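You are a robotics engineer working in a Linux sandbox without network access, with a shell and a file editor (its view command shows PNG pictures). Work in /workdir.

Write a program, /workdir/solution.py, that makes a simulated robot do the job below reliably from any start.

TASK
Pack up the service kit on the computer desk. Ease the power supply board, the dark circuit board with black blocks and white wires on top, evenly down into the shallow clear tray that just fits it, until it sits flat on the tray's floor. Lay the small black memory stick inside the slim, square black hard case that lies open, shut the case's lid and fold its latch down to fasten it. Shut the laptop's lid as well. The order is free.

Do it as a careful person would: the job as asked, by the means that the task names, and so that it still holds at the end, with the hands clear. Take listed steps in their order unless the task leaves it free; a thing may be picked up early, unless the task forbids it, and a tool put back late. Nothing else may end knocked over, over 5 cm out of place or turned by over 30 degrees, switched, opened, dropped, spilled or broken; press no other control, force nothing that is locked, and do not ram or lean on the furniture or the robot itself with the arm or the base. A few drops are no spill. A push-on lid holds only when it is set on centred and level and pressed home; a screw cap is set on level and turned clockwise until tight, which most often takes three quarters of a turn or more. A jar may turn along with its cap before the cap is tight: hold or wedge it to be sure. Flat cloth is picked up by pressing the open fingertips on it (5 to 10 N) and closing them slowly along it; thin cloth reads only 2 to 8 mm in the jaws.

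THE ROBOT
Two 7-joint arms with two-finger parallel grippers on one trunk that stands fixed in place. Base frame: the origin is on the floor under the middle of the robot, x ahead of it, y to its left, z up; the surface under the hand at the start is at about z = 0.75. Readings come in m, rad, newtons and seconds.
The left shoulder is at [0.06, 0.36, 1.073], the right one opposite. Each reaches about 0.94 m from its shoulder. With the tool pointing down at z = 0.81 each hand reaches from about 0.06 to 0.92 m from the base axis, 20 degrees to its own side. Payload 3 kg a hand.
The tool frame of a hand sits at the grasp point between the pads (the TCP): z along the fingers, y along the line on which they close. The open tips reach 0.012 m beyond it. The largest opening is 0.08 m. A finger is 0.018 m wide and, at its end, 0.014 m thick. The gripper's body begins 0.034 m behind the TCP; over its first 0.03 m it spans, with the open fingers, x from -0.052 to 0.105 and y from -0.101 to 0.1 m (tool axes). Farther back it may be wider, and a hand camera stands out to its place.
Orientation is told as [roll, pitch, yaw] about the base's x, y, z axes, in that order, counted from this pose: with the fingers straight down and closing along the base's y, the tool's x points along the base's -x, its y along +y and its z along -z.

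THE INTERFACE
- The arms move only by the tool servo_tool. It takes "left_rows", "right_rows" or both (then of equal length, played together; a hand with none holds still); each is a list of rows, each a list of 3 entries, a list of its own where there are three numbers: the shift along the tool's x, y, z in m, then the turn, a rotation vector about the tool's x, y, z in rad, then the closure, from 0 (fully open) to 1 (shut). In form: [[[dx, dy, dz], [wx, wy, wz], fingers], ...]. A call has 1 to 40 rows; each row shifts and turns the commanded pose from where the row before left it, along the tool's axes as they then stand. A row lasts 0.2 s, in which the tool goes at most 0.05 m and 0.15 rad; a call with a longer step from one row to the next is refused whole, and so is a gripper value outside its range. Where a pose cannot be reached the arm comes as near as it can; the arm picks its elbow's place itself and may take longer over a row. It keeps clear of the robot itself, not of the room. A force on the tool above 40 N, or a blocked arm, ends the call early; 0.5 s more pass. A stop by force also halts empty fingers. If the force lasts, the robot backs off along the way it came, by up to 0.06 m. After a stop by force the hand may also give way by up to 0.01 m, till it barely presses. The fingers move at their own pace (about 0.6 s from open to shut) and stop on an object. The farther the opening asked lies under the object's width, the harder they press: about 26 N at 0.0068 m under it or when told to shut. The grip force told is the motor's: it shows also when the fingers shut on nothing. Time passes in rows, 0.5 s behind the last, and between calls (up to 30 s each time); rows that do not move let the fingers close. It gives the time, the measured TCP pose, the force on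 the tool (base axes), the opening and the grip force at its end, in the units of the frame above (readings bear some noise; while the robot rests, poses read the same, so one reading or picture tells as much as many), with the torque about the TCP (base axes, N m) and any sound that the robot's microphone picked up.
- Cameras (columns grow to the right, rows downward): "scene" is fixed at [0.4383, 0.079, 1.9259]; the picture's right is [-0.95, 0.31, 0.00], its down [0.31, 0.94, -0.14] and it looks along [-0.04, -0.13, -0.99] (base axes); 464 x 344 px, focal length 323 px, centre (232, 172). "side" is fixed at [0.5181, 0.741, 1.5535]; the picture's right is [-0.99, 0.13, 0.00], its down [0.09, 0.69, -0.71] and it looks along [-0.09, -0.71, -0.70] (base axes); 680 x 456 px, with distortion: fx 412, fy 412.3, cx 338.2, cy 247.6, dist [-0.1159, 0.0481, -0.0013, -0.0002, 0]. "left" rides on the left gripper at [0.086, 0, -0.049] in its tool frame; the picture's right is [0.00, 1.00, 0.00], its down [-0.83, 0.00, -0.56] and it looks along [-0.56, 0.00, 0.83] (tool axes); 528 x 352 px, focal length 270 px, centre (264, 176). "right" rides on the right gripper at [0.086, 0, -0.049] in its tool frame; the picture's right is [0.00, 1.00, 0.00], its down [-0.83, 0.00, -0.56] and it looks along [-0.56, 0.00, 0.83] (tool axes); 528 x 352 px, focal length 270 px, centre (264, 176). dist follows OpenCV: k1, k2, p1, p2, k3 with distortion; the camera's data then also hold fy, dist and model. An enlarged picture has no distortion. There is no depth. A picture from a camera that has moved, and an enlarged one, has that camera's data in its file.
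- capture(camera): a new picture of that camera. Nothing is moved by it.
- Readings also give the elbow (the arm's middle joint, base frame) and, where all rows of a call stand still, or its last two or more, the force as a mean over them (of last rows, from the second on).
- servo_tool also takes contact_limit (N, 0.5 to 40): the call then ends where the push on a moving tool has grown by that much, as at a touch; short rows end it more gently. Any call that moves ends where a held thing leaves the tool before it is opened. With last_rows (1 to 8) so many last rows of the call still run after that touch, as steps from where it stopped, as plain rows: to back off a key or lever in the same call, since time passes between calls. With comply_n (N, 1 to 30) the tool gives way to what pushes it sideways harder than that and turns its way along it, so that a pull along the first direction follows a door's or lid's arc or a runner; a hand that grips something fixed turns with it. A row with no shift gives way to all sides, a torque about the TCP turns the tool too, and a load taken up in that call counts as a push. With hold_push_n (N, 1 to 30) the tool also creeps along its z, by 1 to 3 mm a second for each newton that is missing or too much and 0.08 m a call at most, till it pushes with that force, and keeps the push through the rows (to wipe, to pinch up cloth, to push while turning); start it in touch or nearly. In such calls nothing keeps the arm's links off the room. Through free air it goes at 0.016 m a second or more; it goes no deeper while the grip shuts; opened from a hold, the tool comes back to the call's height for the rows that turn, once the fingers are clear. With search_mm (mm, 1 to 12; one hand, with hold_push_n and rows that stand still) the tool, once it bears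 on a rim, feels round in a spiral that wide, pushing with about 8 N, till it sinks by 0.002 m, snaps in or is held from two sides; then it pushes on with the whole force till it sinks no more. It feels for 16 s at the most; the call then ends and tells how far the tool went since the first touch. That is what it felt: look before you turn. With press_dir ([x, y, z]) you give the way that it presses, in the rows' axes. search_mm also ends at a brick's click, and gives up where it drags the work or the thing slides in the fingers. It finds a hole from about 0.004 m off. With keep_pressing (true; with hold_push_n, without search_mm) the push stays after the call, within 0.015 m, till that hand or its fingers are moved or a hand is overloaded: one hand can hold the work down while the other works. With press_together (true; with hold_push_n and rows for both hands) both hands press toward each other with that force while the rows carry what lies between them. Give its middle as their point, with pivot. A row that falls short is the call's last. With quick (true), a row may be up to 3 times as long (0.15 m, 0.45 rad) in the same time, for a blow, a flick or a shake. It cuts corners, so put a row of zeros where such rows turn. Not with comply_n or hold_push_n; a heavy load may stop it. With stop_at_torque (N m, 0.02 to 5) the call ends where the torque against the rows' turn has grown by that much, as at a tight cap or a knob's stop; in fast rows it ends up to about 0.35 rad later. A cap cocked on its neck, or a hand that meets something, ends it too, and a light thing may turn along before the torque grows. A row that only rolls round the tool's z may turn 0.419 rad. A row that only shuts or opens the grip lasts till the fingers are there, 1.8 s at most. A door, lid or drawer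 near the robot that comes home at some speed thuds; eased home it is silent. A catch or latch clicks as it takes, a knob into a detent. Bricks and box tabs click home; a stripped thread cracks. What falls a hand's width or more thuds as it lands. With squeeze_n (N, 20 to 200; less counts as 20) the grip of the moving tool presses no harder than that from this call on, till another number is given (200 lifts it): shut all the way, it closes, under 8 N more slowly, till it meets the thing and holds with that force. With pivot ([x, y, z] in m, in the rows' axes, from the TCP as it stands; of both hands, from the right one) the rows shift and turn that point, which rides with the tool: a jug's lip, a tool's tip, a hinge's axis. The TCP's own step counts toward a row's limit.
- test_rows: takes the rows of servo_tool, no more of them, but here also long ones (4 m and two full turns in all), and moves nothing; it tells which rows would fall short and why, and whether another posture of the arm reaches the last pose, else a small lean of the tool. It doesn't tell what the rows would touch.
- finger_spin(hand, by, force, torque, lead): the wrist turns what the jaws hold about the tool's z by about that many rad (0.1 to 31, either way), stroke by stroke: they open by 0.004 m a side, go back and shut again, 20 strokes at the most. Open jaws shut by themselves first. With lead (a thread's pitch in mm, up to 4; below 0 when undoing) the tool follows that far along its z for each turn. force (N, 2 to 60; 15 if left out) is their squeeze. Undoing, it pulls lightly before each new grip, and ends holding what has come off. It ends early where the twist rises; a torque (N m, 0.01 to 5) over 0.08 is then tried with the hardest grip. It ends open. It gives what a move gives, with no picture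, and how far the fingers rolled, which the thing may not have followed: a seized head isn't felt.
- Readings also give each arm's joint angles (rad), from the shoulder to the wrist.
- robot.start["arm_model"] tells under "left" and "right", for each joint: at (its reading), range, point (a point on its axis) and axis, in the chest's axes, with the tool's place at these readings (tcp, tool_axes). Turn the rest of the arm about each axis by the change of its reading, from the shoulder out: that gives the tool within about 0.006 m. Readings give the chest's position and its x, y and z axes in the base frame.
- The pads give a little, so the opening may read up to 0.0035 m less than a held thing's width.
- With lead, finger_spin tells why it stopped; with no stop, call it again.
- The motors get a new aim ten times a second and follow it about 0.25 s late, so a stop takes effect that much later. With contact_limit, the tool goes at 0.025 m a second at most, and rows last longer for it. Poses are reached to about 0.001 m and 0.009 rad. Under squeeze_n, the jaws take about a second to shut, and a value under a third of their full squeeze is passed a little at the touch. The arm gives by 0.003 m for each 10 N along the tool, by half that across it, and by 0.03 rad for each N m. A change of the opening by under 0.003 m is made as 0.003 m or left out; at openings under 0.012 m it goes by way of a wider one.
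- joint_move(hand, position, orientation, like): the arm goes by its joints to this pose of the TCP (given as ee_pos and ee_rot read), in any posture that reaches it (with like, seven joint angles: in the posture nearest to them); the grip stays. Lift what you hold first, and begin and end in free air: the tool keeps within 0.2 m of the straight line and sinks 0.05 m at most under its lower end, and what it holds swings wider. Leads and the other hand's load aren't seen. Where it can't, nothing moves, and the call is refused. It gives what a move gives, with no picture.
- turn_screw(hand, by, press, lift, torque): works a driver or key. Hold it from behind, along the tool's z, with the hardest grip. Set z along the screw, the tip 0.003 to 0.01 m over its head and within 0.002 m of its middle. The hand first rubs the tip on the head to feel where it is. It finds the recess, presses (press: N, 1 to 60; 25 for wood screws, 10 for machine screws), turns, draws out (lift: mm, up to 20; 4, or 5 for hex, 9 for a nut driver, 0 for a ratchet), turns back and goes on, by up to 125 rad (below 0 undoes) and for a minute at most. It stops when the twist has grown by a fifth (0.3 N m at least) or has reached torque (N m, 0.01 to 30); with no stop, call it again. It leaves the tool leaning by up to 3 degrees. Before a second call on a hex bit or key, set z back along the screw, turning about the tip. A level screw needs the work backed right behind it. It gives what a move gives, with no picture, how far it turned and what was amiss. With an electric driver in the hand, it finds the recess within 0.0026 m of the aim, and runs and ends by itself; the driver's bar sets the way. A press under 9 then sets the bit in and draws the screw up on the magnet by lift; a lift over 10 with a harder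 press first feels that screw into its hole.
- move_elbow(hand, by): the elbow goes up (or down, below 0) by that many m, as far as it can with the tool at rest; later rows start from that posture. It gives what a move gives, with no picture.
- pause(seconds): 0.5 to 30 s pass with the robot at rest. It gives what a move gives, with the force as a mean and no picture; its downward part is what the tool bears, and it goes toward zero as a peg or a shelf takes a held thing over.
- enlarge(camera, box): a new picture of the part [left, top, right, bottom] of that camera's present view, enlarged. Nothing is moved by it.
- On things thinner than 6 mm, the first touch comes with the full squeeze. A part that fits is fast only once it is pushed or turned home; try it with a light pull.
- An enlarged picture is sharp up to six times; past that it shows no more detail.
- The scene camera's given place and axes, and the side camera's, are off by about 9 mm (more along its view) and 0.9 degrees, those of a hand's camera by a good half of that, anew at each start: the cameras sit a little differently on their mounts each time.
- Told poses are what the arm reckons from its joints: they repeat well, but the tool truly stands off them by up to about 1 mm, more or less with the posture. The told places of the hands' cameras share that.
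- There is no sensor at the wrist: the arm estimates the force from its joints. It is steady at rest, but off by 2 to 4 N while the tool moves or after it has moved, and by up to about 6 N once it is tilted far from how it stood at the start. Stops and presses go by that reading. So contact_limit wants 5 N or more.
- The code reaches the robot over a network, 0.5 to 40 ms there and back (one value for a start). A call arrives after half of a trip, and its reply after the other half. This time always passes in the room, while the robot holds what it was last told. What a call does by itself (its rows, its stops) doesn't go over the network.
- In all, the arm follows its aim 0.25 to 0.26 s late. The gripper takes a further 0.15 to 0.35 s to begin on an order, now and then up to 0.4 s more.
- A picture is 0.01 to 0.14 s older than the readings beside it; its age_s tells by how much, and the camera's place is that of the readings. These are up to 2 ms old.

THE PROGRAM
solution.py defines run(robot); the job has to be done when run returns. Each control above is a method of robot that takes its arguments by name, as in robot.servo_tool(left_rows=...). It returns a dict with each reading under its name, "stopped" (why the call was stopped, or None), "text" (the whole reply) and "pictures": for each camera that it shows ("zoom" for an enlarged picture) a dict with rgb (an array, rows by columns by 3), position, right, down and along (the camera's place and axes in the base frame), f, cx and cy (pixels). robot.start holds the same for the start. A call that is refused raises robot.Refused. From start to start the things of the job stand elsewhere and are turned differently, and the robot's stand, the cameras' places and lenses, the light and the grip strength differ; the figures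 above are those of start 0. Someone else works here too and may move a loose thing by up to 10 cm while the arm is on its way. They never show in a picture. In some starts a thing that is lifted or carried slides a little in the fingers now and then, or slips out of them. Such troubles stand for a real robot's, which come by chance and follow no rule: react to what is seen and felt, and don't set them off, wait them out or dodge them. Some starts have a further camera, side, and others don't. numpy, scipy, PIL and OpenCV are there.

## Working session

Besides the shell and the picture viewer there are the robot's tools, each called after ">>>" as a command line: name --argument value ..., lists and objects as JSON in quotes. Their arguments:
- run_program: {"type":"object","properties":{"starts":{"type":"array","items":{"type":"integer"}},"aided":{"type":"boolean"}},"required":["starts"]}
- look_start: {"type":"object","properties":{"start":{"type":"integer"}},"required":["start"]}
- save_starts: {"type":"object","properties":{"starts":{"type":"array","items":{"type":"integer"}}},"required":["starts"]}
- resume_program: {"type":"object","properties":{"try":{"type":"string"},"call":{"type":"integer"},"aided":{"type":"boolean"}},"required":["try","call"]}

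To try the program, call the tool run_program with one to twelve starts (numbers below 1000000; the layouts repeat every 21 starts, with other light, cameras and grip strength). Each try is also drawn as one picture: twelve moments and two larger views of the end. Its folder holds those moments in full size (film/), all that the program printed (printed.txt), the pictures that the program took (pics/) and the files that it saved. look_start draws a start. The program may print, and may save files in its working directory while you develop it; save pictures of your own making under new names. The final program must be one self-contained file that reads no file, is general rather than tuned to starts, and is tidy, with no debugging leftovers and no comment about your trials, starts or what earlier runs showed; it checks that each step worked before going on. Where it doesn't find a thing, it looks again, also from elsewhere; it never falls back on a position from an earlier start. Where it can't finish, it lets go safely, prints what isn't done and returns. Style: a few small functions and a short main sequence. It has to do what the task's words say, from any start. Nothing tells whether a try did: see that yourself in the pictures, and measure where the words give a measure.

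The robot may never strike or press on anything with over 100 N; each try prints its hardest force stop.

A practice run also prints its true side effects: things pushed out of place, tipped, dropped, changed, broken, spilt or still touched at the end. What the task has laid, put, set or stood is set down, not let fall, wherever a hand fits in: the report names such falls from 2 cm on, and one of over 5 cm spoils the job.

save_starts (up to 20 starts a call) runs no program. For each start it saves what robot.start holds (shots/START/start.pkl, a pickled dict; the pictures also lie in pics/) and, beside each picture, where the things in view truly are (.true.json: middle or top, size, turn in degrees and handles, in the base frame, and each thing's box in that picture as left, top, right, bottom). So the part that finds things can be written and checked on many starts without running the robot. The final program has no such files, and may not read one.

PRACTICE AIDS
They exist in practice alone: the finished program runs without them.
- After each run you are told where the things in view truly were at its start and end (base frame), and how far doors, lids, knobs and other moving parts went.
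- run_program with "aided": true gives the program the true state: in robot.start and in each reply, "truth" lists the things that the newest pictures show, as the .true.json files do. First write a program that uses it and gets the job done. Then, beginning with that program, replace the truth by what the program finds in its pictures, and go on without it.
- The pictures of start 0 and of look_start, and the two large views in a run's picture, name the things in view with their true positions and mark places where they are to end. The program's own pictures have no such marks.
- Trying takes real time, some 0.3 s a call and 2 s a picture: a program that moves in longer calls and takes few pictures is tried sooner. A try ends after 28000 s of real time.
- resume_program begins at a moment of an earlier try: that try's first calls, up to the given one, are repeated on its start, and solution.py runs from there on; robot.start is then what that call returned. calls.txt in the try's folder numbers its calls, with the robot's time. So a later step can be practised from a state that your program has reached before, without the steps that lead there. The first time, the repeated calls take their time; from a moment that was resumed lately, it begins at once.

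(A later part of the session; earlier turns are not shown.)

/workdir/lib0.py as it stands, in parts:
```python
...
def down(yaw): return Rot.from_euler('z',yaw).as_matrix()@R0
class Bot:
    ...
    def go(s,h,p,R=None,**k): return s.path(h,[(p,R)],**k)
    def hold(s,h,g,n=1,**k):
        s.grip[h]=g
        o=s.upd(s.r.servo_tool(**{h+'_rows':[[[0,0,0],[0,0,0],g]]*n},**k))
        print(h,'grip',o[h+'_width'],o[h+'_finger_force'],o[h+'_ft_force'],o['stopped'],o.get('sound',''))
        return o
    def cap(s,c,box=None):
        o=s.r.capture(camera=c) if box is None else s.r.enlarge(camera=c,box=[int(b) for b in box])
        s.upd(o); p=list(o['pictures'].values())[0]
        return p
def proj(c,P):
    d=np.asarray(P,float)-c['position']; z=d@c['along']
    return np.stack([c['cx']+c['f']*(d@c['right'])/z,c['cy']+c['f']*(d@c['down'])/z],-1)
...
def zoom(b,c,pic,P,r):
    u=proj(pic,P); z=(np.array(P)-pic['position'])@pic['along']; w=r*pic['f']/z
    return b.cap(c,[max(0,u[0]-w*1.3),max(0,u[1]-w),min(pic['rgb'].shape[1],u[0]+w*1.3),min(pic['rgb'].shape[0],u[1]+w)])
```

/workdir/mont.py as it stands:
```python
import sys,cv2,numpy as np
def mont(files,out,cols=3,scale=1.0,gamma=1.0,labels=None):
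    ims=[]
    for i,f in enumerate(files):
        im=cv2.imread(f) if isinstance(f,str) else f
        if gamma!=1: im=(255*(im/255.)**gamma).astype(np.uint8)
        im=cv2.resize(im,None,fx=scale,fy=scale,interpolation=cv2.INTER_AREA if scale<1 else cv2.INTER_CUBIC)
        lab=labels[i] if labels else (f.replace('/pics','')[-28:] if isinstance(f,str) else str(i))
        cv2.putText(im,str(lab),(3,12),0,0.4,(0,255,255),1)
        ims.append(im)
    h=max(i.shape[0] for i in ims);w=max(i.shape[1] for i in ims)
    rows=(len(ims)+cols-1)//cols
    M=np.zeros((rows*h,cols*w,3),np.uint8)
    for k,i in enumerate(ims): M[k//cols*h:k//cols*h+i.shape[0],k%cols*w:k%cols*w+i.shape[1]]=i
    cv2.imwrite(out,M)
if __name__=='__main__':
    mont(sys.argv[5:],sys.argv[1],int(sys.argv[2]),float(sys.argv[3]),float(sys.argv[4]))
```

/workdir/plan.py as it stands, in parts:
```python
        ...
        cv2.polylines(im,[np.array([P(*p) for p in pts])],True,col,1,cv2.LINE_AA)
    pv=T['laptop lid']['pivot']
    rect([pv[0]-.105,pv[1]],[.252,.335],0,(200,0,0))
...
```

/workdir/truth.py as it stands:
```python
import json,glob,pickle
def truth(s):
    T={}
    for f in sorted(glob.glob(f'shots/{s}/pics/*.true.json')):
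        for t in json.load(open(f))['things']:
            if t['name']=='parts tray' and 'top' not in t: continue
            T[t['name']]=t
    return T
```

View /workdir/v/a.png

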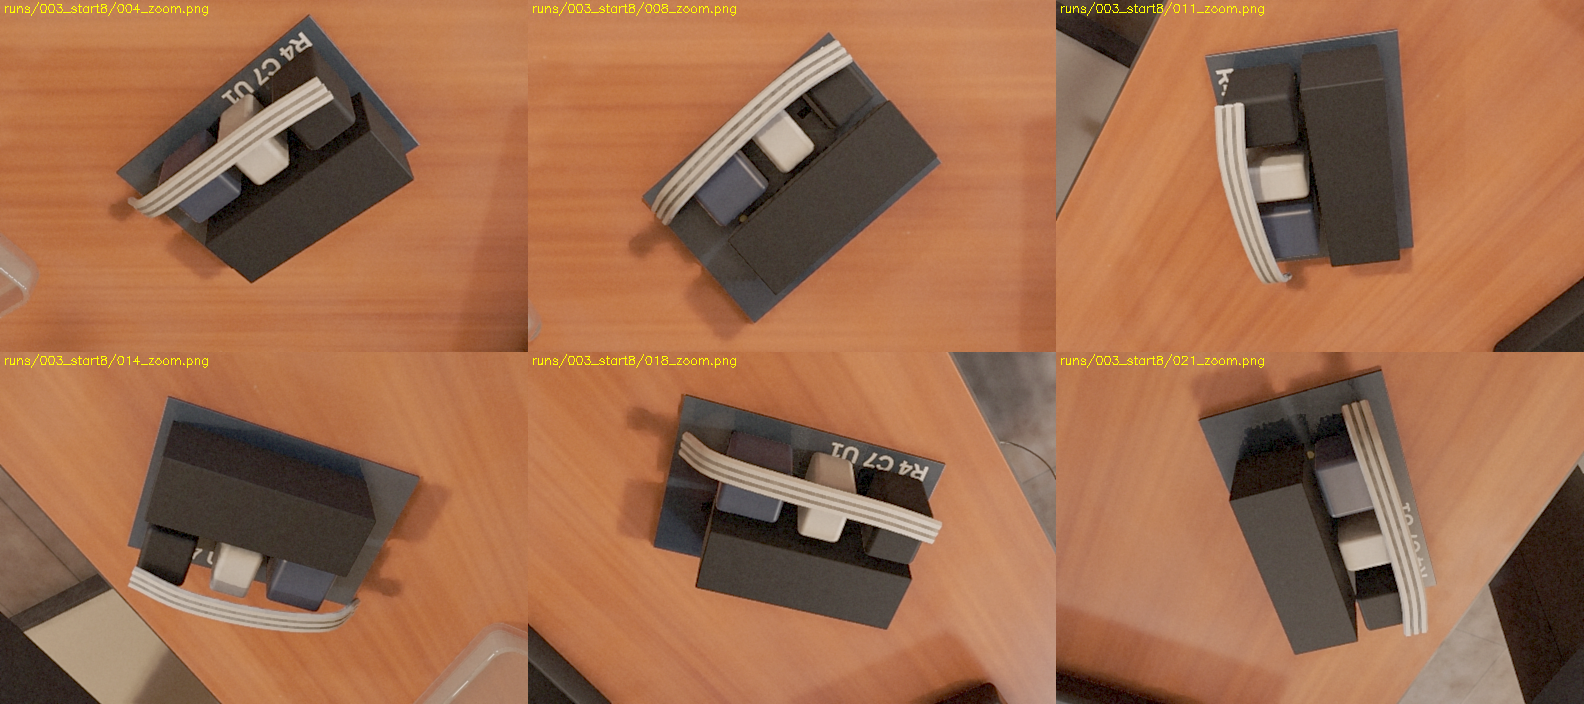

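View /workdir/v/b.png

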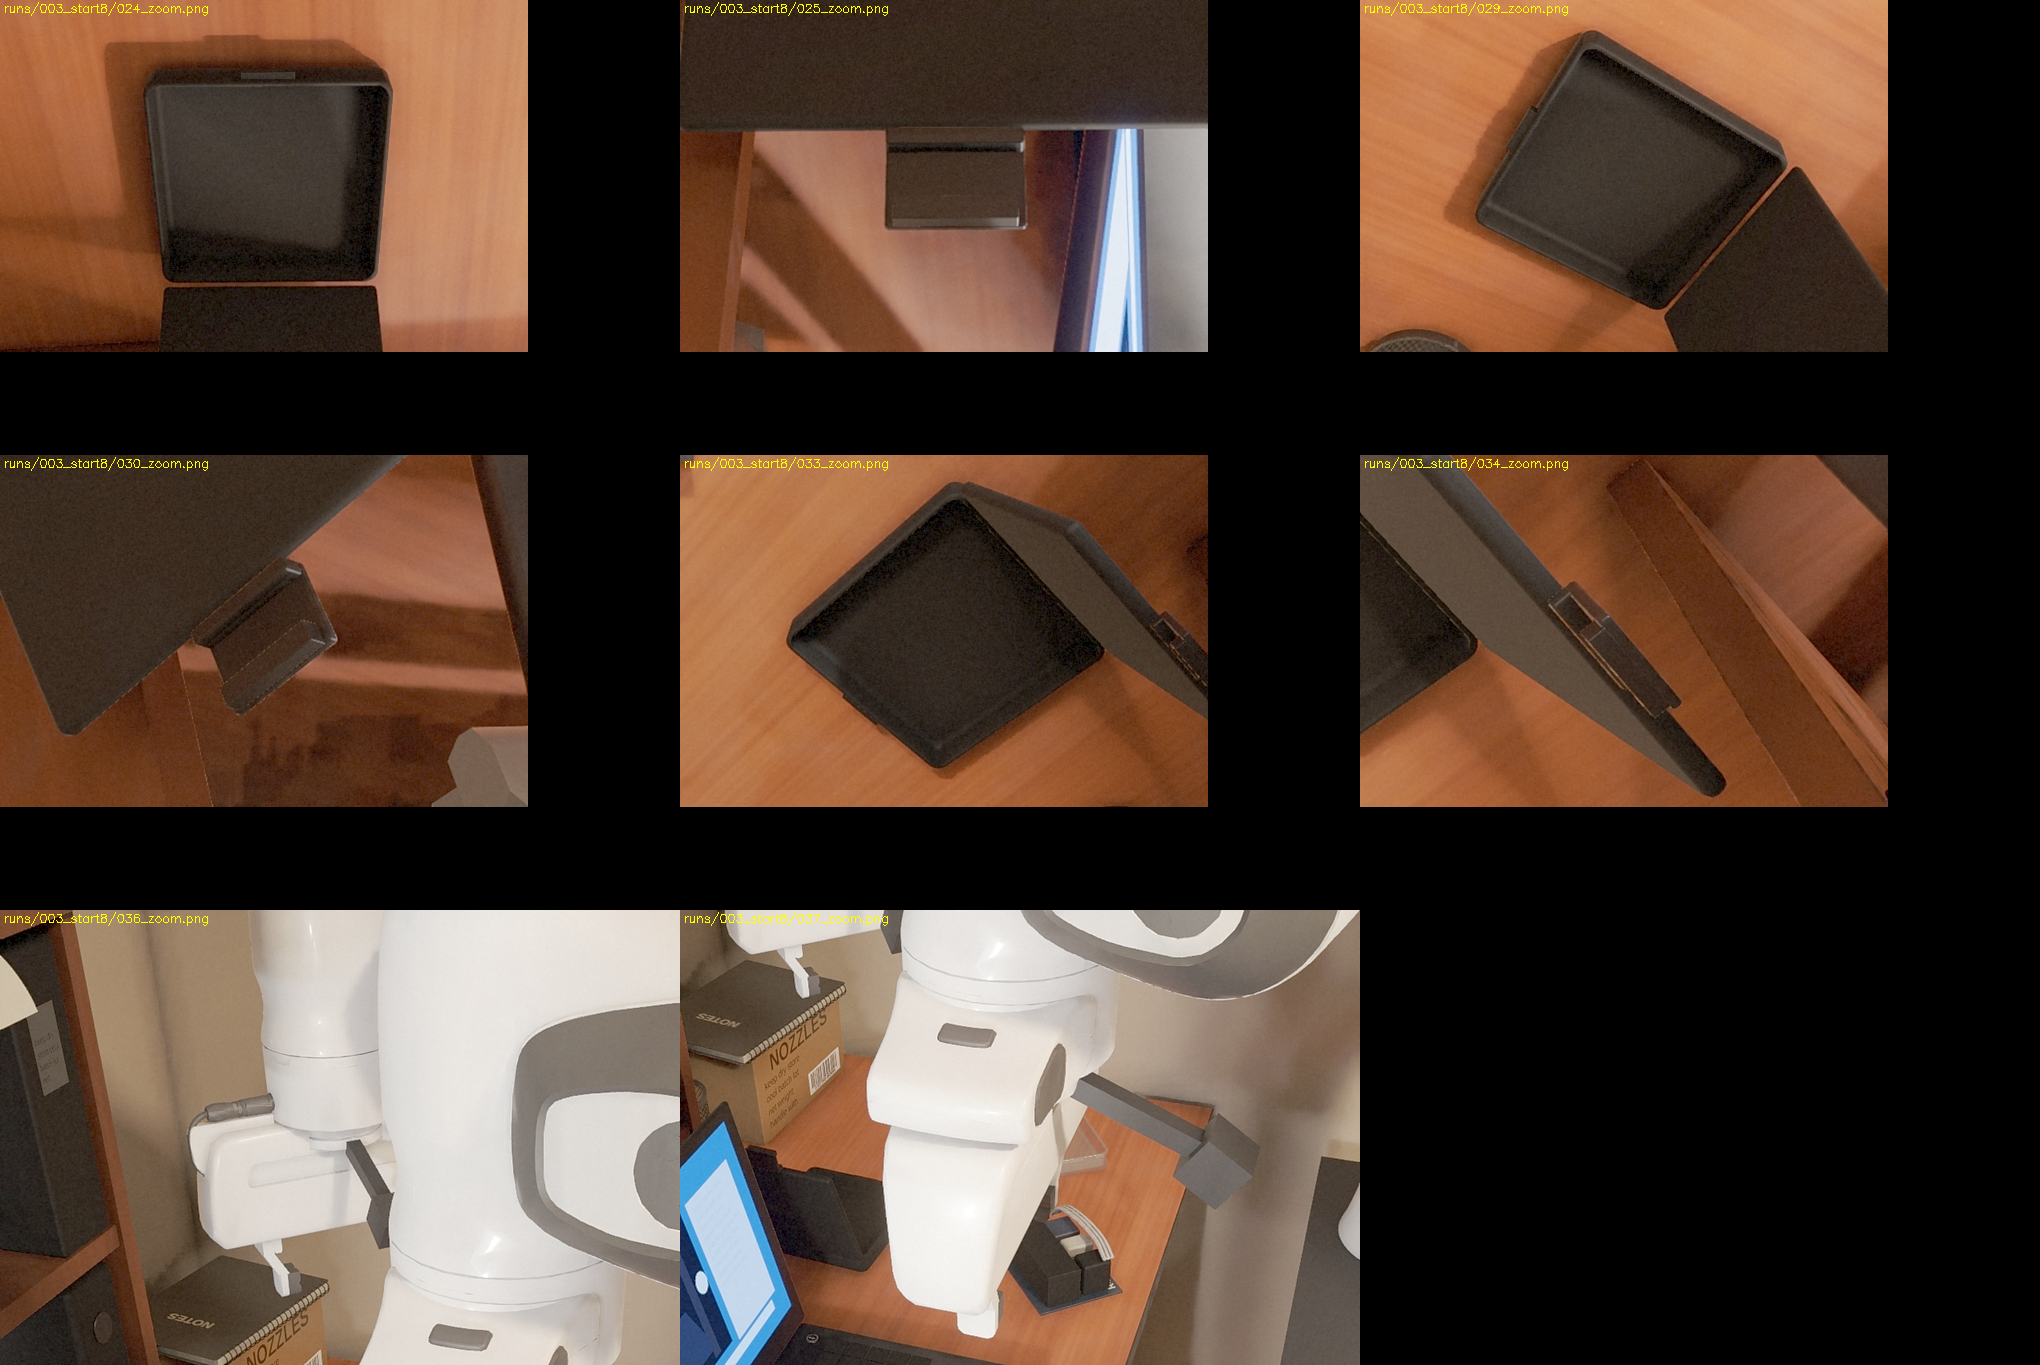

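```bash
cd /workdir; cat > dev.py <<'E'
import numpy as np,cv2,json,glob,itertools
from scipy.spatial.transform import Rotation as Rot
from scipy.optimize import least_squares
from mont import mont
def load(f):
    c=json.load(open(f.replace('.png','.json')))
    for k in('position','right','down','along'): c[k]=np.array(c[k])
    c['rgb']=cv2.imread(f)[...,::-1].copy(); c['file']=f; return c
def ext(c,e):
    A=np.stack([c['right'],c['down'],c['along']],1)
    return c['position']+A@e[:3],A@Rot.from_rotvec(e[3:6]).as_matrix()
def proj(c,P,e=np.zeros(6)):
    p,A=ext(c,e);d=(np.asarray(P)-p)@A
    return d[...,:2]/d[...,2:]*c['f']+[c['cx']-.5,c['cy']-.5]
def ray(c,u,e=np.zeros(6)):
    p,A=ext(c,e);u=np.asarray(u,float)
    d=np.concatenate([(u-[c['cx']-.5,c['cy']-.5])/c['f'],np.ones(u.shape[:-1]+(1,))],-1)@A.T
    return p,d/np.linalg.norm(d,axis=-1,keepdims=True)
def tri(obs,e=np.zeros(6)):
    M=np.zeros((3,3));b=np.zeros(3)
    for c,u in obs:
        p,d=ray(c,u,e);Q=np.eye(3)-np.outer(d,d);M+=Q;b+=Q@p
    P=np.linalg.solve(M,b);return P,max(np.linalg.norm(proj(c,P,e)-u) for c,u in obs)
def calib(pics,verbose=True):
    sift=cv2.SIFT_create(1500,contrastThreshold=0.015,enable_precise_upscale=True);F=[]
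    for c in pics:
        g=(255*(cv2.cvtColor(c['rgb'],cv2.COLOR_RGB2GRAY)/255)**.7).astype(np.uint8)
        k,d=sift.detectAndCompute(g,None);F.append((np.array([a.pt for a in k]),d))
    M=[]
    for i,j in itertools.combinations(range(len(pics)),2):
        if np.linalg.norm(pics[i]['position']-pics[j]['position'])<.02: continue
        m=[a for a,b in cv2.BFMatcher().knnMatch(F[i][1],F[j][1],k=2) if a.distance<.75*b.distance]
        if m: M.append([pics[i],pics[j],F[i][0][[a.queryIdx for a in m]],F[j][0][[a.trainIdx for a in m]]])
    def res1(m,e):
        p,a=ray(m[0],m[2],e);q,b=ray(m[1],m[3],e);t=(q-p)/np.linalg.norm(q-p)
        na,nb=np.cross(t,a),np.cross(t,b)
        return (na*b).sum(1)/np.sqrt((na**2).sum(1)/m[1]['f']**2+(nb**2).sum(1)/m[0]['f']**2)
    e=np.zeros(6)
    for gate,sc in((25,3),(4,.7),(1.2,.3)):
        K=[]
        for m in M:
            k=abs(res1(m,e))<gate;K.append([m[0],m[1],m[2][k],m[3][k]])
        r=least_squares(lambda e:np.concatenate([res1(m,e) for m in K]+[.1*e/np.array([.004]*3+[.006]*3)]),e,loss='cauchy',f_scale=sc,x_scale=.005);e=r.x
    if verbose: print(len(r.fun),np.median(abs(r.fun)).round(3),(e*1000).round(2),(np.sqrt(np.diag(np.linalg.inv(r.jac.T@r.jac)))*300).round(2))
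    return e
E
cat > t1.py <<'E'
from dev import *
P=[load(f) for f in sorted(glob.glob('runs/003_start8/pics/*right.png'))]
e=calib(P);calib(P[::2]);calib(P[1::2]);calib(P[:5]);calib(P[5:])
Z=[load(f) for f in sorted(glob.glob('runs/003_start8/pics/*zoom.png'))]
off=[(0,0),(528,0),(1056,0),(0,352),(528,352),(1056,352)]
def T(name,*o):
    p,r=tri([(Z[(y//352)*3+x//528],(x%528,y%352)) for x,y in o],e)
    q=Rot.from_euler('z',49,degrees=True).apply(p-[.402,-.19,.75]);print(name,(q*1000).round(1),round(r,1))
T('pcbA',(309,15),(829,33),(1206,56),(944,462))
T('pcbB',(419,145),(1398,30),(128,545)) 
T('pcbB',(419,145),(1398,30),(168,396))
T('pcbC',(117,172),(642,197),(684,394),(1382,369))
T('pcbD',(755,323),(1414,247),(420,477),(653,547),(1199,419))
T('blk1',(414,179),(939,160),(174,420),(887,629),(1294,655))
T('blk2',(251,283),(777,294),(1399,260),(363,468),(696,586),(1230,500))
T('blk3',(207,243),(729,241),(1332,266),(375,520),(1305,481))
T('blk3',(207,243),(729,241),(1332,266),(1305,481))
T('blk4',(891,100),(146,523),(912,577),(1357,641))
T('wireA',(328,88),(845,50),(1229,104),(132,577),(938,532),(1416,634))
T('wireB',(140,208),(662,218),(1272,281),(686,442),(1355,403))
np.save('e003.npy',e)
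E
python3 t1.py
```

```text
328 0.308 [-1.37 -3.04 -2.72  0.49 -0.33  6.98] [0.15 0.47 0.48 1.08 0.43 0.79]
128 0.415 [-1.01 -0.28  0.13 10.96  0.47  6.12] [0.33 0.41 0.57 0.85 1.19 1.68]
40 0.318 [ -9.55   6.86   4.27  41.71  21.51 -26.4 ] [ 0.56  8.79 12.9   3.55  1.76  1.76]
62 0.274 [-0.33  1.37  0.82 13.09 -2.1   6.74] [0.61 0.89 1.15 2.94 2.19 3.06]
92 0.409 [ 1.25  0.15 -1.24 10.29 -5.37  6.63] [0.42 6.71 9.78 0.93 1.18 1.35]
pcbA [-63.7 -45.8  -0.3] 1.4
pcbB [-73.7  18.5  60.7] 67.0
pcbB [-63.7  44.2   1.6] 1.2
pcbC [ 65.9 -46.8   0.4] 1.9
pcbD [66.4 42.8  0.8] 1.2
blk1 [-59.8  39.4  30.4] 17.1
blk2 [39.6 37.3 30.5] 37.3
blk3 [44.   4.5 26.9] 40.2
blk3 [40.1 -1.6 38.4] 3.1
blk4 [-58.3  -0.9  38.9] 1.7
wireA [-58.  -31.1  43. ] 2.3
wireB [ 60.7 -32.9  21.4] 7.7
```

```bash
cd /workdir; cat >> dev.py <<'E'
def boxv(x0,x1,y0,y1,z0,z1): return np.array(list(itertools.product((x0,x1),(y0,y1),(z0,z1))))/1000
ED=[(a,b) for a in range(8) for b in range(a) if bin(a^b).count('1')==1]
def place(V,x,y,yaw): return Rot.from_euler('z',yaw).apply(V)+[x,y,.75]
def overlay(c,boxes,e,sc=2,gamma=.45,crop=None):
    im=(255*(c['rgb'][...,::-1]/255)**gamma).astype(np.uint8);im=cv2.resize(im,None,fx=sc,fy=sc,interpolation=cv2.INTER_CUBIC)
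    cols=[(0,255,0),(255,255,0),(255,0,255),(0,255,255),(255,100,100),(255,255,255)]
    for k,V in enumerate(boxes):
        for a,b in ED:
            L=V[a]+np.linspace(0,1,21)[:,None]*(V[b]-V[a]);L=L[(L-c['position'])@c['along']>.02]
            if len(L)<2: continue
            u=((proj(c,L[[0,-1]],e)+.5)*sc-.5)*16
            cv2.line(im,tuple(u[0].astype(int).tolist()),tuple(u[1].astype(int).tolist()),cols[k%6],1,cv2.LINE_8,4)
    return im
E
cat > t2.py <<'E'
from dev import *
Z=[load(f) for f in sorted(glob.glob('runs/003_start8/pics/*zoom.png'))]
O={(-65,-45):[(309,15),(829,33),(1206,56),(944,462)],(-65,45):[(419,145),(1398,30),(168,396)],(65,-45):[(117,172),(642,197),(684,394),(1382,369)],(65,45):[(755,323),(1414,247),(420,477),(653,547),(1199,419)]}
def res(p):
    return np.concatenate([proj(Z[(y//352)*3+x//528],place(np.array([*k,1.5])/1000,*p[6:]),p[:6])-(x%528,y%352) for k,o in O.items() for x,y in o]+[p[:6]/.01])
r=least_squares(res,[0]*6+[.402,-.19,np.radians(-49)]);print(r.x.round(4),np.degrees(r.x[8]),abs(r.fun).max());e=r.x[:6];np.save('e003.npy',e)
B=[boxv(-65,65,-45,45,0,2),boxv(-58,41,0,34,2,37),boxv(-58,-30,-34,-4,2,32),boxv(-14,6,-34,-6,2,34),boxv(16,44,-34,-6,2,28),boxv(-58,62,-35,-25,42,48)]
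mont([overlay(c,[place(b,*r.x[6:]) for b in B],e)[:,200:900] for c in Z[:6]],'v/a.png',3,.9)
E
python3 t2.py
```

```text
[-0.     -0.0018 -0.0038  0.0028 -0.0045  0.0019  0.4019 -0.1919 -0.8581] -49.165603950626156 2.2100014916150172
```

View /workdir/v/a.png

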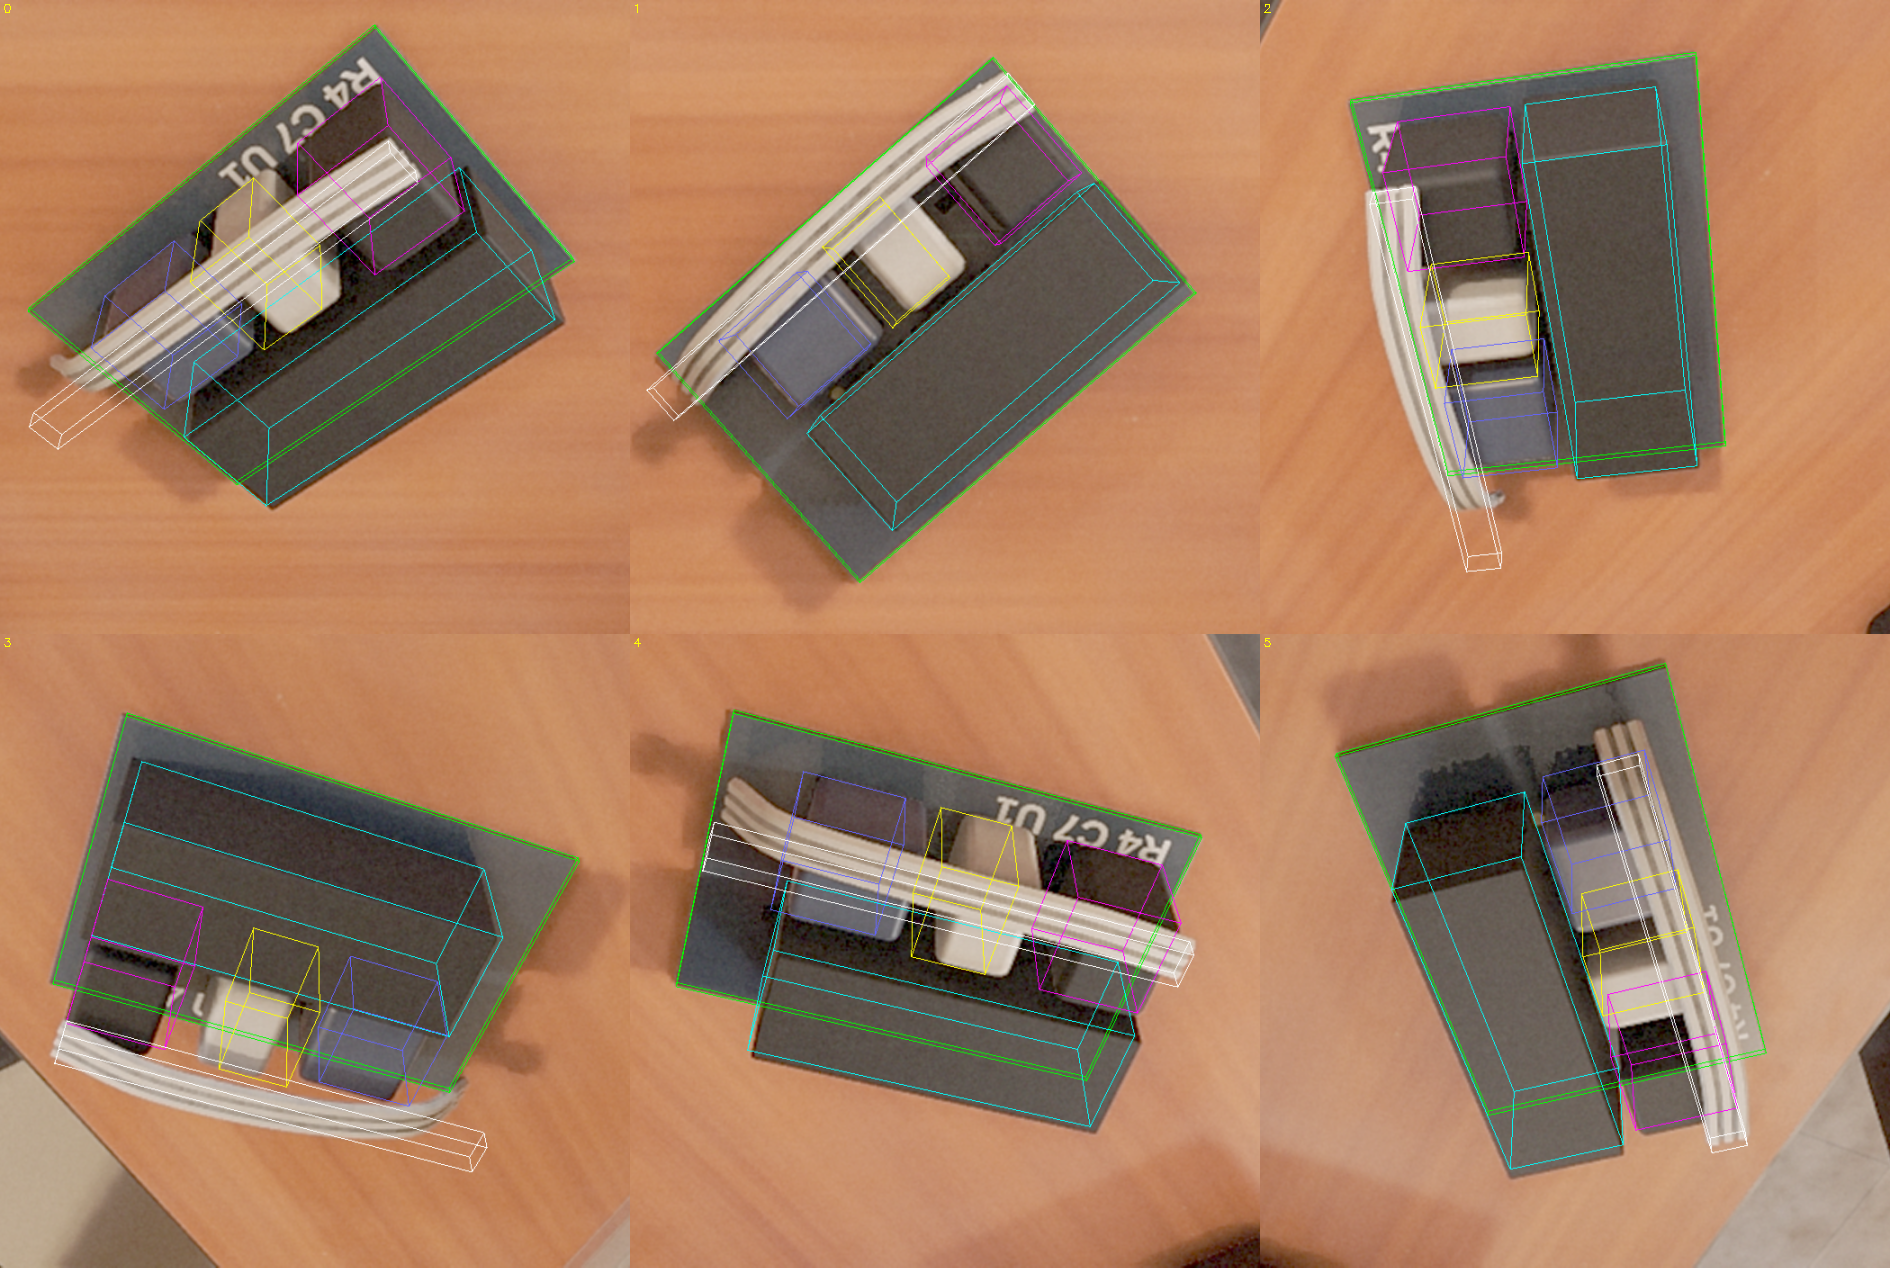

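```bash
cd /workdir; cat > t3.py <<'E'
from dev import *
from truth import *
import warnings;warnings.simplefilter('ignore')
xs=np.arange(.45,-.42,-.00125);ys=np.arange(.62,-.85,-.00125)
X,Y=np.meshgrid(xs,ys,indexing='ij');S=[]
for s in range(21):
    pv=truth(s)['laptop lid']['pivot'];im=np.full(X.shape+(3,),np.nan,np.float16)
    for h in('right','left'):
        c=load(f'shots/{s}/pics/000_{h}.png');P=np.stack([X+pv[0],Y+pv[1],X*0+.75],-1)
        u=proj(c,P).astype(np.float32);ok=(u[...,0]>0)&(u[...,0]<527)&(u[...,1]>0)&(u[...,1]<265)&((P-c['position'])@c['along']>0)&((Y>-.17) if h=='left' else (Y<=-.17))
        im[ok]=cv2.remap(c['rgb'],u[...,0],u[...,1],cv2.INTER_LINEAR)[ok]
    S.append(im)
S=np.array(S)
M=np.concatenate([np.nan_to_num(np.nanmedian(S[:,i:i+50].astype(np.float32),0)) for i in range(0,len(xs),50)]);M=np.ascontiguousarray((255*(M/255)**.7).astype(np.uint8)[...,::-1])
for x in np.arange(-.4,.45,.1):
    r=int((.45-x)/.00125);cv2.line(M,(0,r),(2000,r),(0,255,0),1);cv2.putText(M,f'{x:.1f}',(0,r-2),0,.45,(0,255,255),1)
for y in np.arange(-.8,.62,.1):
    r=int((.62-y)/.00125);cv2.line(M,(r,0),(r,2000),(0,255,0),1);cv2.putText(M,f'{y:.1f}',(r+2,12),0,.45,(0,255,255),1)
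cv2.imwrite('v/a.png',M)
E
python3 t3.py
```

```text
(no output)
```

View /workdir/v/a.png

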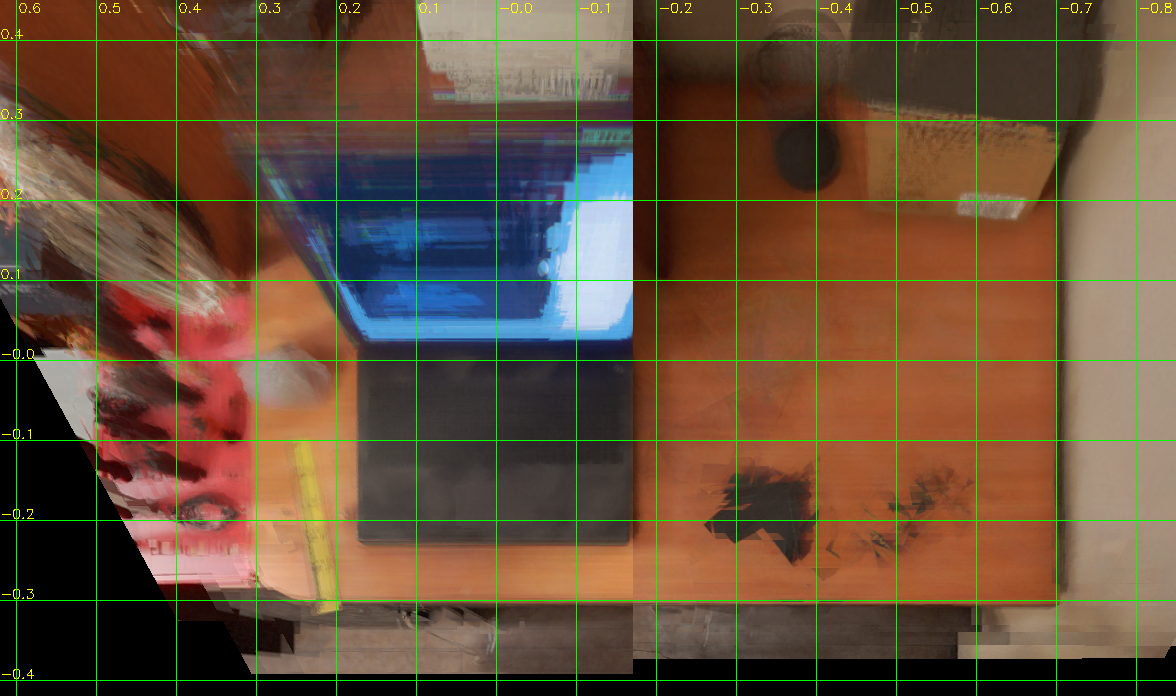

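```bash
cd /workdir; cat >> lib0.py <<'E'
def tell(b,*names,cam='scene'):
    p=b.cap(cam)
    for n in names:
        t=b.T[n];print('   ',n,{k:v for k,v in t.items() if k in('centre','top','yaw','tilt','now','pivot')})
    return p
def frame(t,key='centre'):
    c=np.array([*t[key][:2],.75]);Rz=Rot.from_euler('z',t['yaw'],degrees=True).as_matrix()
    return lambda *v:c+Rz@np.array(v)
def wrap(a,per=2*np.pi): return (a+per/2)%per-per/2
def tilt(yaw,ax,ang): return Rot.from_rotvec(np.array(ax,float)*ang).as_matrix()@down(yaw)
BO,TR,ST,CA,LI,LA,LP='power supply board','parts tray','memory stick','hard tool wallet','hard tool wallet lid','hard tool wallet latch','laptop lid'
E
cat > e2.py <<'E'
def run(robot):
    b=Bot(robot);h='right'
    b.go('left',[.35,.25,1.15],down(0))
    F=frame(b.T[BO]);y=wrap(np.radians(b.T[BO]['yaw']),np.pi)
    b.go(h,F(-.009,0,.2),down(y));tell(b,BO,TR,CA,ST,cam=h)
    F=frame(b.T[BO]);y=wrap(np.radians(b.T[BO]['yaw']),np.pi)
    b.go(h,F(-.009,0,.09),down(y));tell(b,BO,cam=h)
    b.go(h,F(-.009,0,.028),down(y),contact_limit=6)
    b.hold(h,1,squeeze_n=40);tell(b,BO,cam=h)
    b.go(h,F(-.009,0,.07),down(y),step=.015);tell(b,BO,TR,cam=h)
    G=frame(b.T[TR],'top');y=y+wrap(np.radians(b.T[TR]['yaw'])-y,np.pi)
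    b.go(h,G(-.009,0,.07),down(y),step=.025);tell(b,BO,TR,cam=h)
    o=b.go(h,G(-.009,0,.025),down(y),contact_limit=6,step=.004);tell(b,BO,TR,cam=h)
    b.hold(h,0);b.go(h,G(-.009,0,.2),down(y));tell(b,BO,TR,cam=h)
    # case
    C=frame(b.T[CA]);y=np.radians(b.T[CA]['yaw'])
    b.grip[h]=1
    b.go(h,C(-.035,0,.22),down(y))
    b.go(h,C(-.035,.145,.22),down(y))
    b.go(h,C(-.035,0,.22),down(y))
E
cat > e2.py.tmp <<'E'
E
python3 - <<'E'
s=open('/workdir/e2.py').read().split('    # case')[0]
s+='''    h='left';pv=np.array(b.T[LP]['pivot'])
    def lid(a,r,n):
        a=np.radians(a);return pv+r*np.array([-np.cos(a),0,np.sin(a)])+n*np.array([np.sin(a),0,np.cos(a)])
    b.go('right',[pv[0]-.08,-.3,1.0],Rot.from_euler('z',np.pi/2).as_matrix()@tilt(0,[0,1,0],-.75));b.cap('right')
    b.grip[h]=1;R=tilt(0,[0,1,0],-.45)
    b.go(h,lid(101,.228,.005)+[.022,0,.04],R);tell(b,LP,cam='right');b.cap('left');b.cap('side')
    b.go(h,lid(101,.228,.005)+[.022,0,-.008],R,contact_limit=6);tell(b,LP,cam='right')
    for a in(90,80,70,60,50,40,30,20,10,5,2,0):
        b.go(h,lid(a,.222-(101-a)*.0003,.018+(101-a)*.00003),R,step=.015);tell(b,LP,'laptop',cam='right')
    b.go(h,lid(0,.192,.01),R,contact_limit=8);tell(b,LP,'laptop',cam='right')
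    b.go(h,lid(0,.192,.2),R);tell(b,LP,'laptop',cam='right')
'''
open('/workdir/e2.py','w').write(s)
E
rm e2.py.tmp; cat lib0.py e2.py > solution.py
```

```text
(no output)
```

>>> run_program --starts '[8]' --aided true

```text
start 8: the program ran to its end; ended at 45 s after 53 calls; force stops 0; side effects: none; picture: runs/004_start8/film.png
truly, at the start (base frame, m): power supply board middle [0.402, -0.19, 0.774], turned -49.0 degrees; parts tray top [0.476, -0.411, 0.754], turned 124.0 degrees; memory stick middle [0.38, 0.414, 0.754], turned -58.0 degrees; hard tool wallet middle [0.64, -0.194, 0.761], turned -4.0 degrees; hard tool wallet lid middle [0.646, -0.101, 0.834], turned to 110.0 degrees (shut 0.0, open 110.0); hard tool wallet latch middle [0.648, -0.073, 0.905], turned to 80.0 degrees (shut 0.0, open 80.0); laptop lid middle [0.62, 0.15, 0.887], turned to 101.0 degrees (shut 0.0, open 125.0); oil bottle middle [0.74, 0.25, 1.176], turned -90.0 degrees; small glue bottle middle [0.72, 0.322, 1.156], turned -90.0 degrees; sheet of notes middle [0.705, 0.181, 1.334], its own corners [[0.641, 0.286, 1.3], [0.641, 0.076, 1.3], [0.782, 0.076, 1.341], [0.782, 0.286, 1.341]], 92% lying open; black cable pouch middle [0.798, 0.093, 1.178], turned -90.0 degrees; washer tin middle [0.74, 0.29, 0.976], turned -90.0 degrees; cream box middle [0.78, 0.11, 0.981], turned -90.0 degrees; black box file middle [0.815, -0.015, 1.216], turned -90.0 degrees; laptop middle [0.494, 0.15, 0.761], turned -90.0 degrees; small speaker middle [0.81, -0.014, 1.021], turned -90.0 degrees
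truly, at the end (base frame, m): power supply board middle [0.486, -0.424, 0.789], turned -57.0 degrees; memory stick middle [0.38, 0.414, 0.754], turned -58.0 degrees; hard tool wallet middle [0.64, -0.194, 0.761], turned -4.0 degrees; hard tool wallet lid middle [0.646, -0.101, 0.834], turned to 110.0 degrees (shut 0.0, open 110.0); hard tool wallet latch middle [0.648, -0.073, 0.905], turned to 80.0 degrees (shut 0.0, open 80.0); laptop lid middle [0.484, 0.15, 0.775], turned to -0.0 degrees (shut 0.0, open 125.0); laptop middle [0.494, 0.15, 0.761], turned -90.0 degrees; clear parts tray middle [0.476, -0.411, 0.762], turned 124.0 degrees; small white cap middle [0.405, 0.338, 0.757], turned -90.0 degrees; yellow ruler middle [0.395, 0.378, 0.751], turned -80.0 degrees; antistatic bag middle [0.562, 0.398, 0.797], turned -90.0 degrees; washer tin middle [0.74, 0.29, 0.976], turned -90.0 degrees; notebook middle [0.84, -0.415, 0.866], turned -10.0 degrees; cream box middle [0.78, 0.11, 0.981], turned -90.0 degrees; oil bottle middle [0.74, 0.25, 1.176], turned -90.0 degrees; pen pot middle [0.85, -0.24, 0.799], turned -90.0 degrees
truly, parts that move: hard tool wallet lid turns from 0 (shut) to 110 (open) degrees: 110 at the start, 110 to 110 on the way, 110 at the end; hard tool wallet latch turns from 0 (shut) to 80 (open) degrees: 80 at the start, 80 to 80 on the way, 80 at the end; laptop lid turns from 0 (shut) to 125 (open) degrees: 101 at the start, -0 to 101 on the way, -0 at the end; laptop power button slides from 0 (shut) to 2 (open) mm: -0 at the start, -0 to -0 on the way, -0 at the end
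: 0}
left t 33.3 at [0.4553 0.1505 0.9206] err [-0.0004  0.0005 -0.0005] F [-1.0, -1.1, -2.1] w 0.0 15.3 
    laptop lid {'centre': [0.512, 0.15, 0.85], 'pivot': [0.598, 0.15, 0.775], 'now': 41.0}
    laptop {'centre': [0.494, 0.15, 0.761], 'yaw': -90.0, 'tilt': 0}
left t 34.6 at [0.435  0.1493 0.8927] err [-0.0003 -0.0007 -0.0001] F [1.9, 0.1, -1.6] w 0.0 15.4 
    laptop lid {'centre': [0.501, 0.15, 0.833], 'pivot': [0.598, 0.15, 0.775], 'now': 30.8}
    laptop {'centre': [0.494, 0.15, 0.761], 'yaw': -90.0, 'tilt': 0}
left t 35.7 at [0.4208 0.1504 0.8619] err [0.0006 0.0004 0.0001] F [0.4, 1.7, 0.4] w 0.0 15.3 
    laptop lid {'centre': [0.492, 0.15, 0.816], 'pivot': [0.598, 0.15, 0.775], 'now': 20.8}
    laptop {'centre': [0.494, 0.15, 0.761], 'yaw': -90.0, 'tilt': 0}
left t 39.5 at [0.4102 0.1493 0.8295] err [-0.0007 -0.0007  0.0003] F [0.5, 0.4, 1.1] w 0.0 15.9 
    laptop lid {'centre': [0.486, 0.15, 0.796], 'pivot': [0.598, 0.15, 0.775], 'now': 10.7}
    laptop {'centre': [0.494, 0.15, 0.761], 'yaw': -90.0, 'tilt': 0}
left t 40.5 at [0.4081 0.1502 0.8125] err [-0.0003  0.0002 -0.0001] F [0.3, 0.7, 1.8] w 0.0 16.3 
    laptop lid {'centre': [0.485, 0.15, 0.786], 'pivot': [0.598, 0.15, 0.775], 'now': 5.6}
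    laptop {'centre': [0.494, 0.15, 0.761], 'yaw': -90.0, 'tilt': 0}
left t 41.2 at [0.4082 0.1503 0.8029] err [0.0007 0.0003 0.0002] F [0.7, 0.2, 2.0] w 0.0 15.7 
    laptop lid {'centre': [0.485, 0.15, 0.781], 'pivot': [0.598, 0.15, 0.775], 'now': 2.8}
    laptop {'centre': [0.494, 0.15, 0.761], 'yaw': -90.0, 'tilt': 0}
left t 42.0 at [0.4071 0.1494 0.7957] err [-0.0002 -0.0006 -0.0003] F [-0.6, 1.5, 2.1] w 0.0 15.7 
    laptop lid {'centre': [0.484, 0.15, 0.776], 'pivot': [0.598, 0.15, 0.775], 'now': 0.7}
    laptop {'centre': [0.494, 0.15, 0.761], 'yaw': -90.0, 'tilt': 0}
STOP stopped in row 1 (left hand): the force on the tool changed by as much as was asked; the commanded pose now lies on the row's line, as far along as the tool got
left t 43.0 at [0.4068 0.1498 0.7935] err [-0.0002 -0.0002  0.0085] F [-0.1, 1.9, 1.3] w 0.0 15.7 
    laptop lid {'centre': [0.484, 0.15, 0.775], 'pivot': [0.598, 0.15, 0.775], 'now': -0.0}
    laptop {'centre': [0.494, 0.15, 0.761], 'yaw': -90.0, 'tilt': 0}
left t 44.5 at [0.4068 0.1511 0.9747] err [-0.0002  0.0011 -0.0003] F [-0.6, 0.3, -0.8] w 0.0 15.4 
    laptop lid {'centre': [0.484, 0.15, 0.775], 'pivot': [0.598, 0.15, 0.775], 'now': -0.0}
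    laptop {'centre': [0.494, 0.15, 0.761], 'yaw': -90.0, 'tilt': 0}
```

```bash
cd /workdir; grep -v "laptop {" runs/004_start8/printed.txt | head -42 | cut -c1-200; python3 mont.py v/a.png 3 1 0.7 $(ls runs/004_start8/pics/*right.png | sed -n '2,10p')
```

```text
left t 1.3 at [0.3503 0.2501 1.1495] err [ 0.0003  0.0001 -0.0005] F [1.0, -1.5, -0.8] w 0.0801 0.0 
right t 3.2 at [ 0.3962 -0.1832  0.9497] err [ 0.0001  0.     -0.0003] F [0.0, -1.5, 2.7] w 0.0801 0.1 
    power supply board {'centre': [0.402, -0.19, 0.774], 'yaw': -49.0, 'tilt': 0}
    parts tray {'top': [0.476, -0.411, 0.754], 'yaw': 124.0}
    hard tool wallet {'centre': [0.64, -0.194, 0.761], 'yaw': -4.0, 'tilt': 0}
    memory stick {'centre': [0.38, 0.414, 0.754], 'yaw': -58.0, 'tilt': 0}
right t 4.4 at [ 0.3961 -0.1823  0.8409] err [0.     0.0009 0.0009] F [-0.7, -0.3, 1.9] w 0.0801 0.1 
    power supply board {'centre': [0.402, -0.19, 0.774], 'yaw': -49.0, 'tilt': 0}
right t 7.4 at [ 0.3958 -0.1835  0.7774] err [-0.0003 -0.0003 -0.0006] F [-0.4, 1.8, 2.2] w 0.0801 0.1 
right grip 0.07 20.2 [0.3, 1.8, 1.3] None 
    power supply board {'centre': [0.402, -0.19, 0.774], 'yaw': -49.0, 'tilt': 0}
right t 10.2 at [ 0.396  -0.1836  0.8192] err [-0.0001 -0.0004 -0.0008] F [0.6, 1.5, -1.1] w 0.07 20.5 
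    power supply board {'centre': [0.402, -0.19, 0.816], 'yaw': -49.0, 'tilt': 0}
    parts tray {'top': [0.476, -0.411, 0.754], 'yaw': 124.0}
right t 12.7 at [ 0.4806 -0.418   0.8218] err [-0.0004  0.0005  0.0018] F [-1.8, 1.7, -2.1] w 0.07 19.9 
    power supply board {'centre': [0.486, -0.425, 0.819], 'yaw': -56.0, 'tilt': 1}
    parts tray {'top': [0.476, -0.411, 0.754], 'yaw': 124.0}
STOP stopped in row 8 (right hand): the force on the tool changed by as much as was asked; the commanded pose now lies on the row's line, as far along as the tool got
right t 14.9 at [ 0.4808 -0.4176  0.7982] err [-0.0002  0.0009  0.0232] F [-1.7, -0.3, -0.4] w 0.07 19.7 
    power supply board {'centre': [0.486, -0.425, 0.796], 'yaw': -56.0, 'tilt': 4}
    parts tray {'top': [0.476, -0.411, 0.754], 'yaw': 124.0}
right grip 0.0798 0.0 [-0.9, -0.4, 0.4] None 
right t 17.3 at [ 0.4813 -0.4181  0.9494] err [ 0.0003  0.0004 -0.0006] F [-0.5, 3.1, -0.2] w 0.0798 0.2 
    power supply board {'centre': [0.486, -0.424, 0.789], 'yaw': -57.0, 'tilt': 10}
    parts tray {'top': [0.476, -0.411, 0.754], 'yaw': 124.0}
right t 21.7 at [ 0.5192 -0.3006  0.9997] err [ 0.0002 -0.0006 -0.0003] F [-0.9, 0.3, 1.6] w 0.0798 0.1 
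left t 23.8 at [0.6696 0.1494 1.0382] err [ 0.0002 -0.0006  0.0003] F [-1.0, 0.2, 2.0] w 0.0 15.6 
    laptop lid {'centre': [0.62, 0.15, 0.887], 'pivot': [0.599, 0.15, 0.775], 'now': 101.0}
left t 26.3 at [0.6694 0.1501 0.9898] err [-0.      0.0001 -0.0001] F [1.1, 0.3, 0.6] w 0.0 15.5 
    laptop lid {'centre': [0.62, 0.15, 0.887], 'pivot': [0.599, 0.15, 0.775], 'now': 101.0}
left t 27.6 at [0.6179 0.1499 0.9955] err [ 0.0006 -0.0001  0.0018] F [1.1, 0.7, 3.7] w 0.0 15.9 
    laptop lid {'centre': [0.6, 0.15, 0.889], 'pivot': [0.598, 0.15, 0.775], 'now': 90.6}
left t 28.8 at [0.5798 0.1504 0.9884] err [-0.0001  0.0004 -0.0023] F [1.1, 1.3, -1.4] w 0.0 15.5 
    laptop lid {'centre': [0.579, 0.15, 0.887], 'pivot': [0.598, 0.15, 0.775], 'now': 80.3}
left t 29.9 at [0.5439 0.1497 0.9822] err [-0.0001 -0.0003  0.0009] F [-1.0, 1.6, -0.2] w 0.0 15.0 
    laptop lid {'centre': [0.562, 0.15, 0.883], 'pivot': [0.598, 0.15, 0.775], 'now': 71.3}
left t 31.1 at [0.5105 0.1502 0.9663] err [-0.0003  0.0002  0.0001] F [-2.7, 0.7, 1.4] w 0.0 15.6 
    laptop lid {'centre': [0.545, 0.15, 0.876], 'pivot': [0.598, 0.15, 0.775], 'now': 61.9}
left t 32.2 at [0.4815 0.1499 0.9461] err [ 0.0004 -0.0001  0.0002] F [0.5, 0.1, 0.0] w 0.0 15.9 
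    laptop lid {'centre': [0.528, 0.15, 0.864], 'pivot': [0.598, 0.15, 0.775], 'now': 51.6}
left t 33.3 at [0.4553 0.1505 0.9206] err [-0.0004  0.0005 -0.0005] F [-1.0, -1.1, -2.1] w 0.0 15.3 
    laptop lid {'centre': [0.512, 0.15, 0.85], 'pivot': [0.598, 0.15, 0.775], 'now': 41.0}
```

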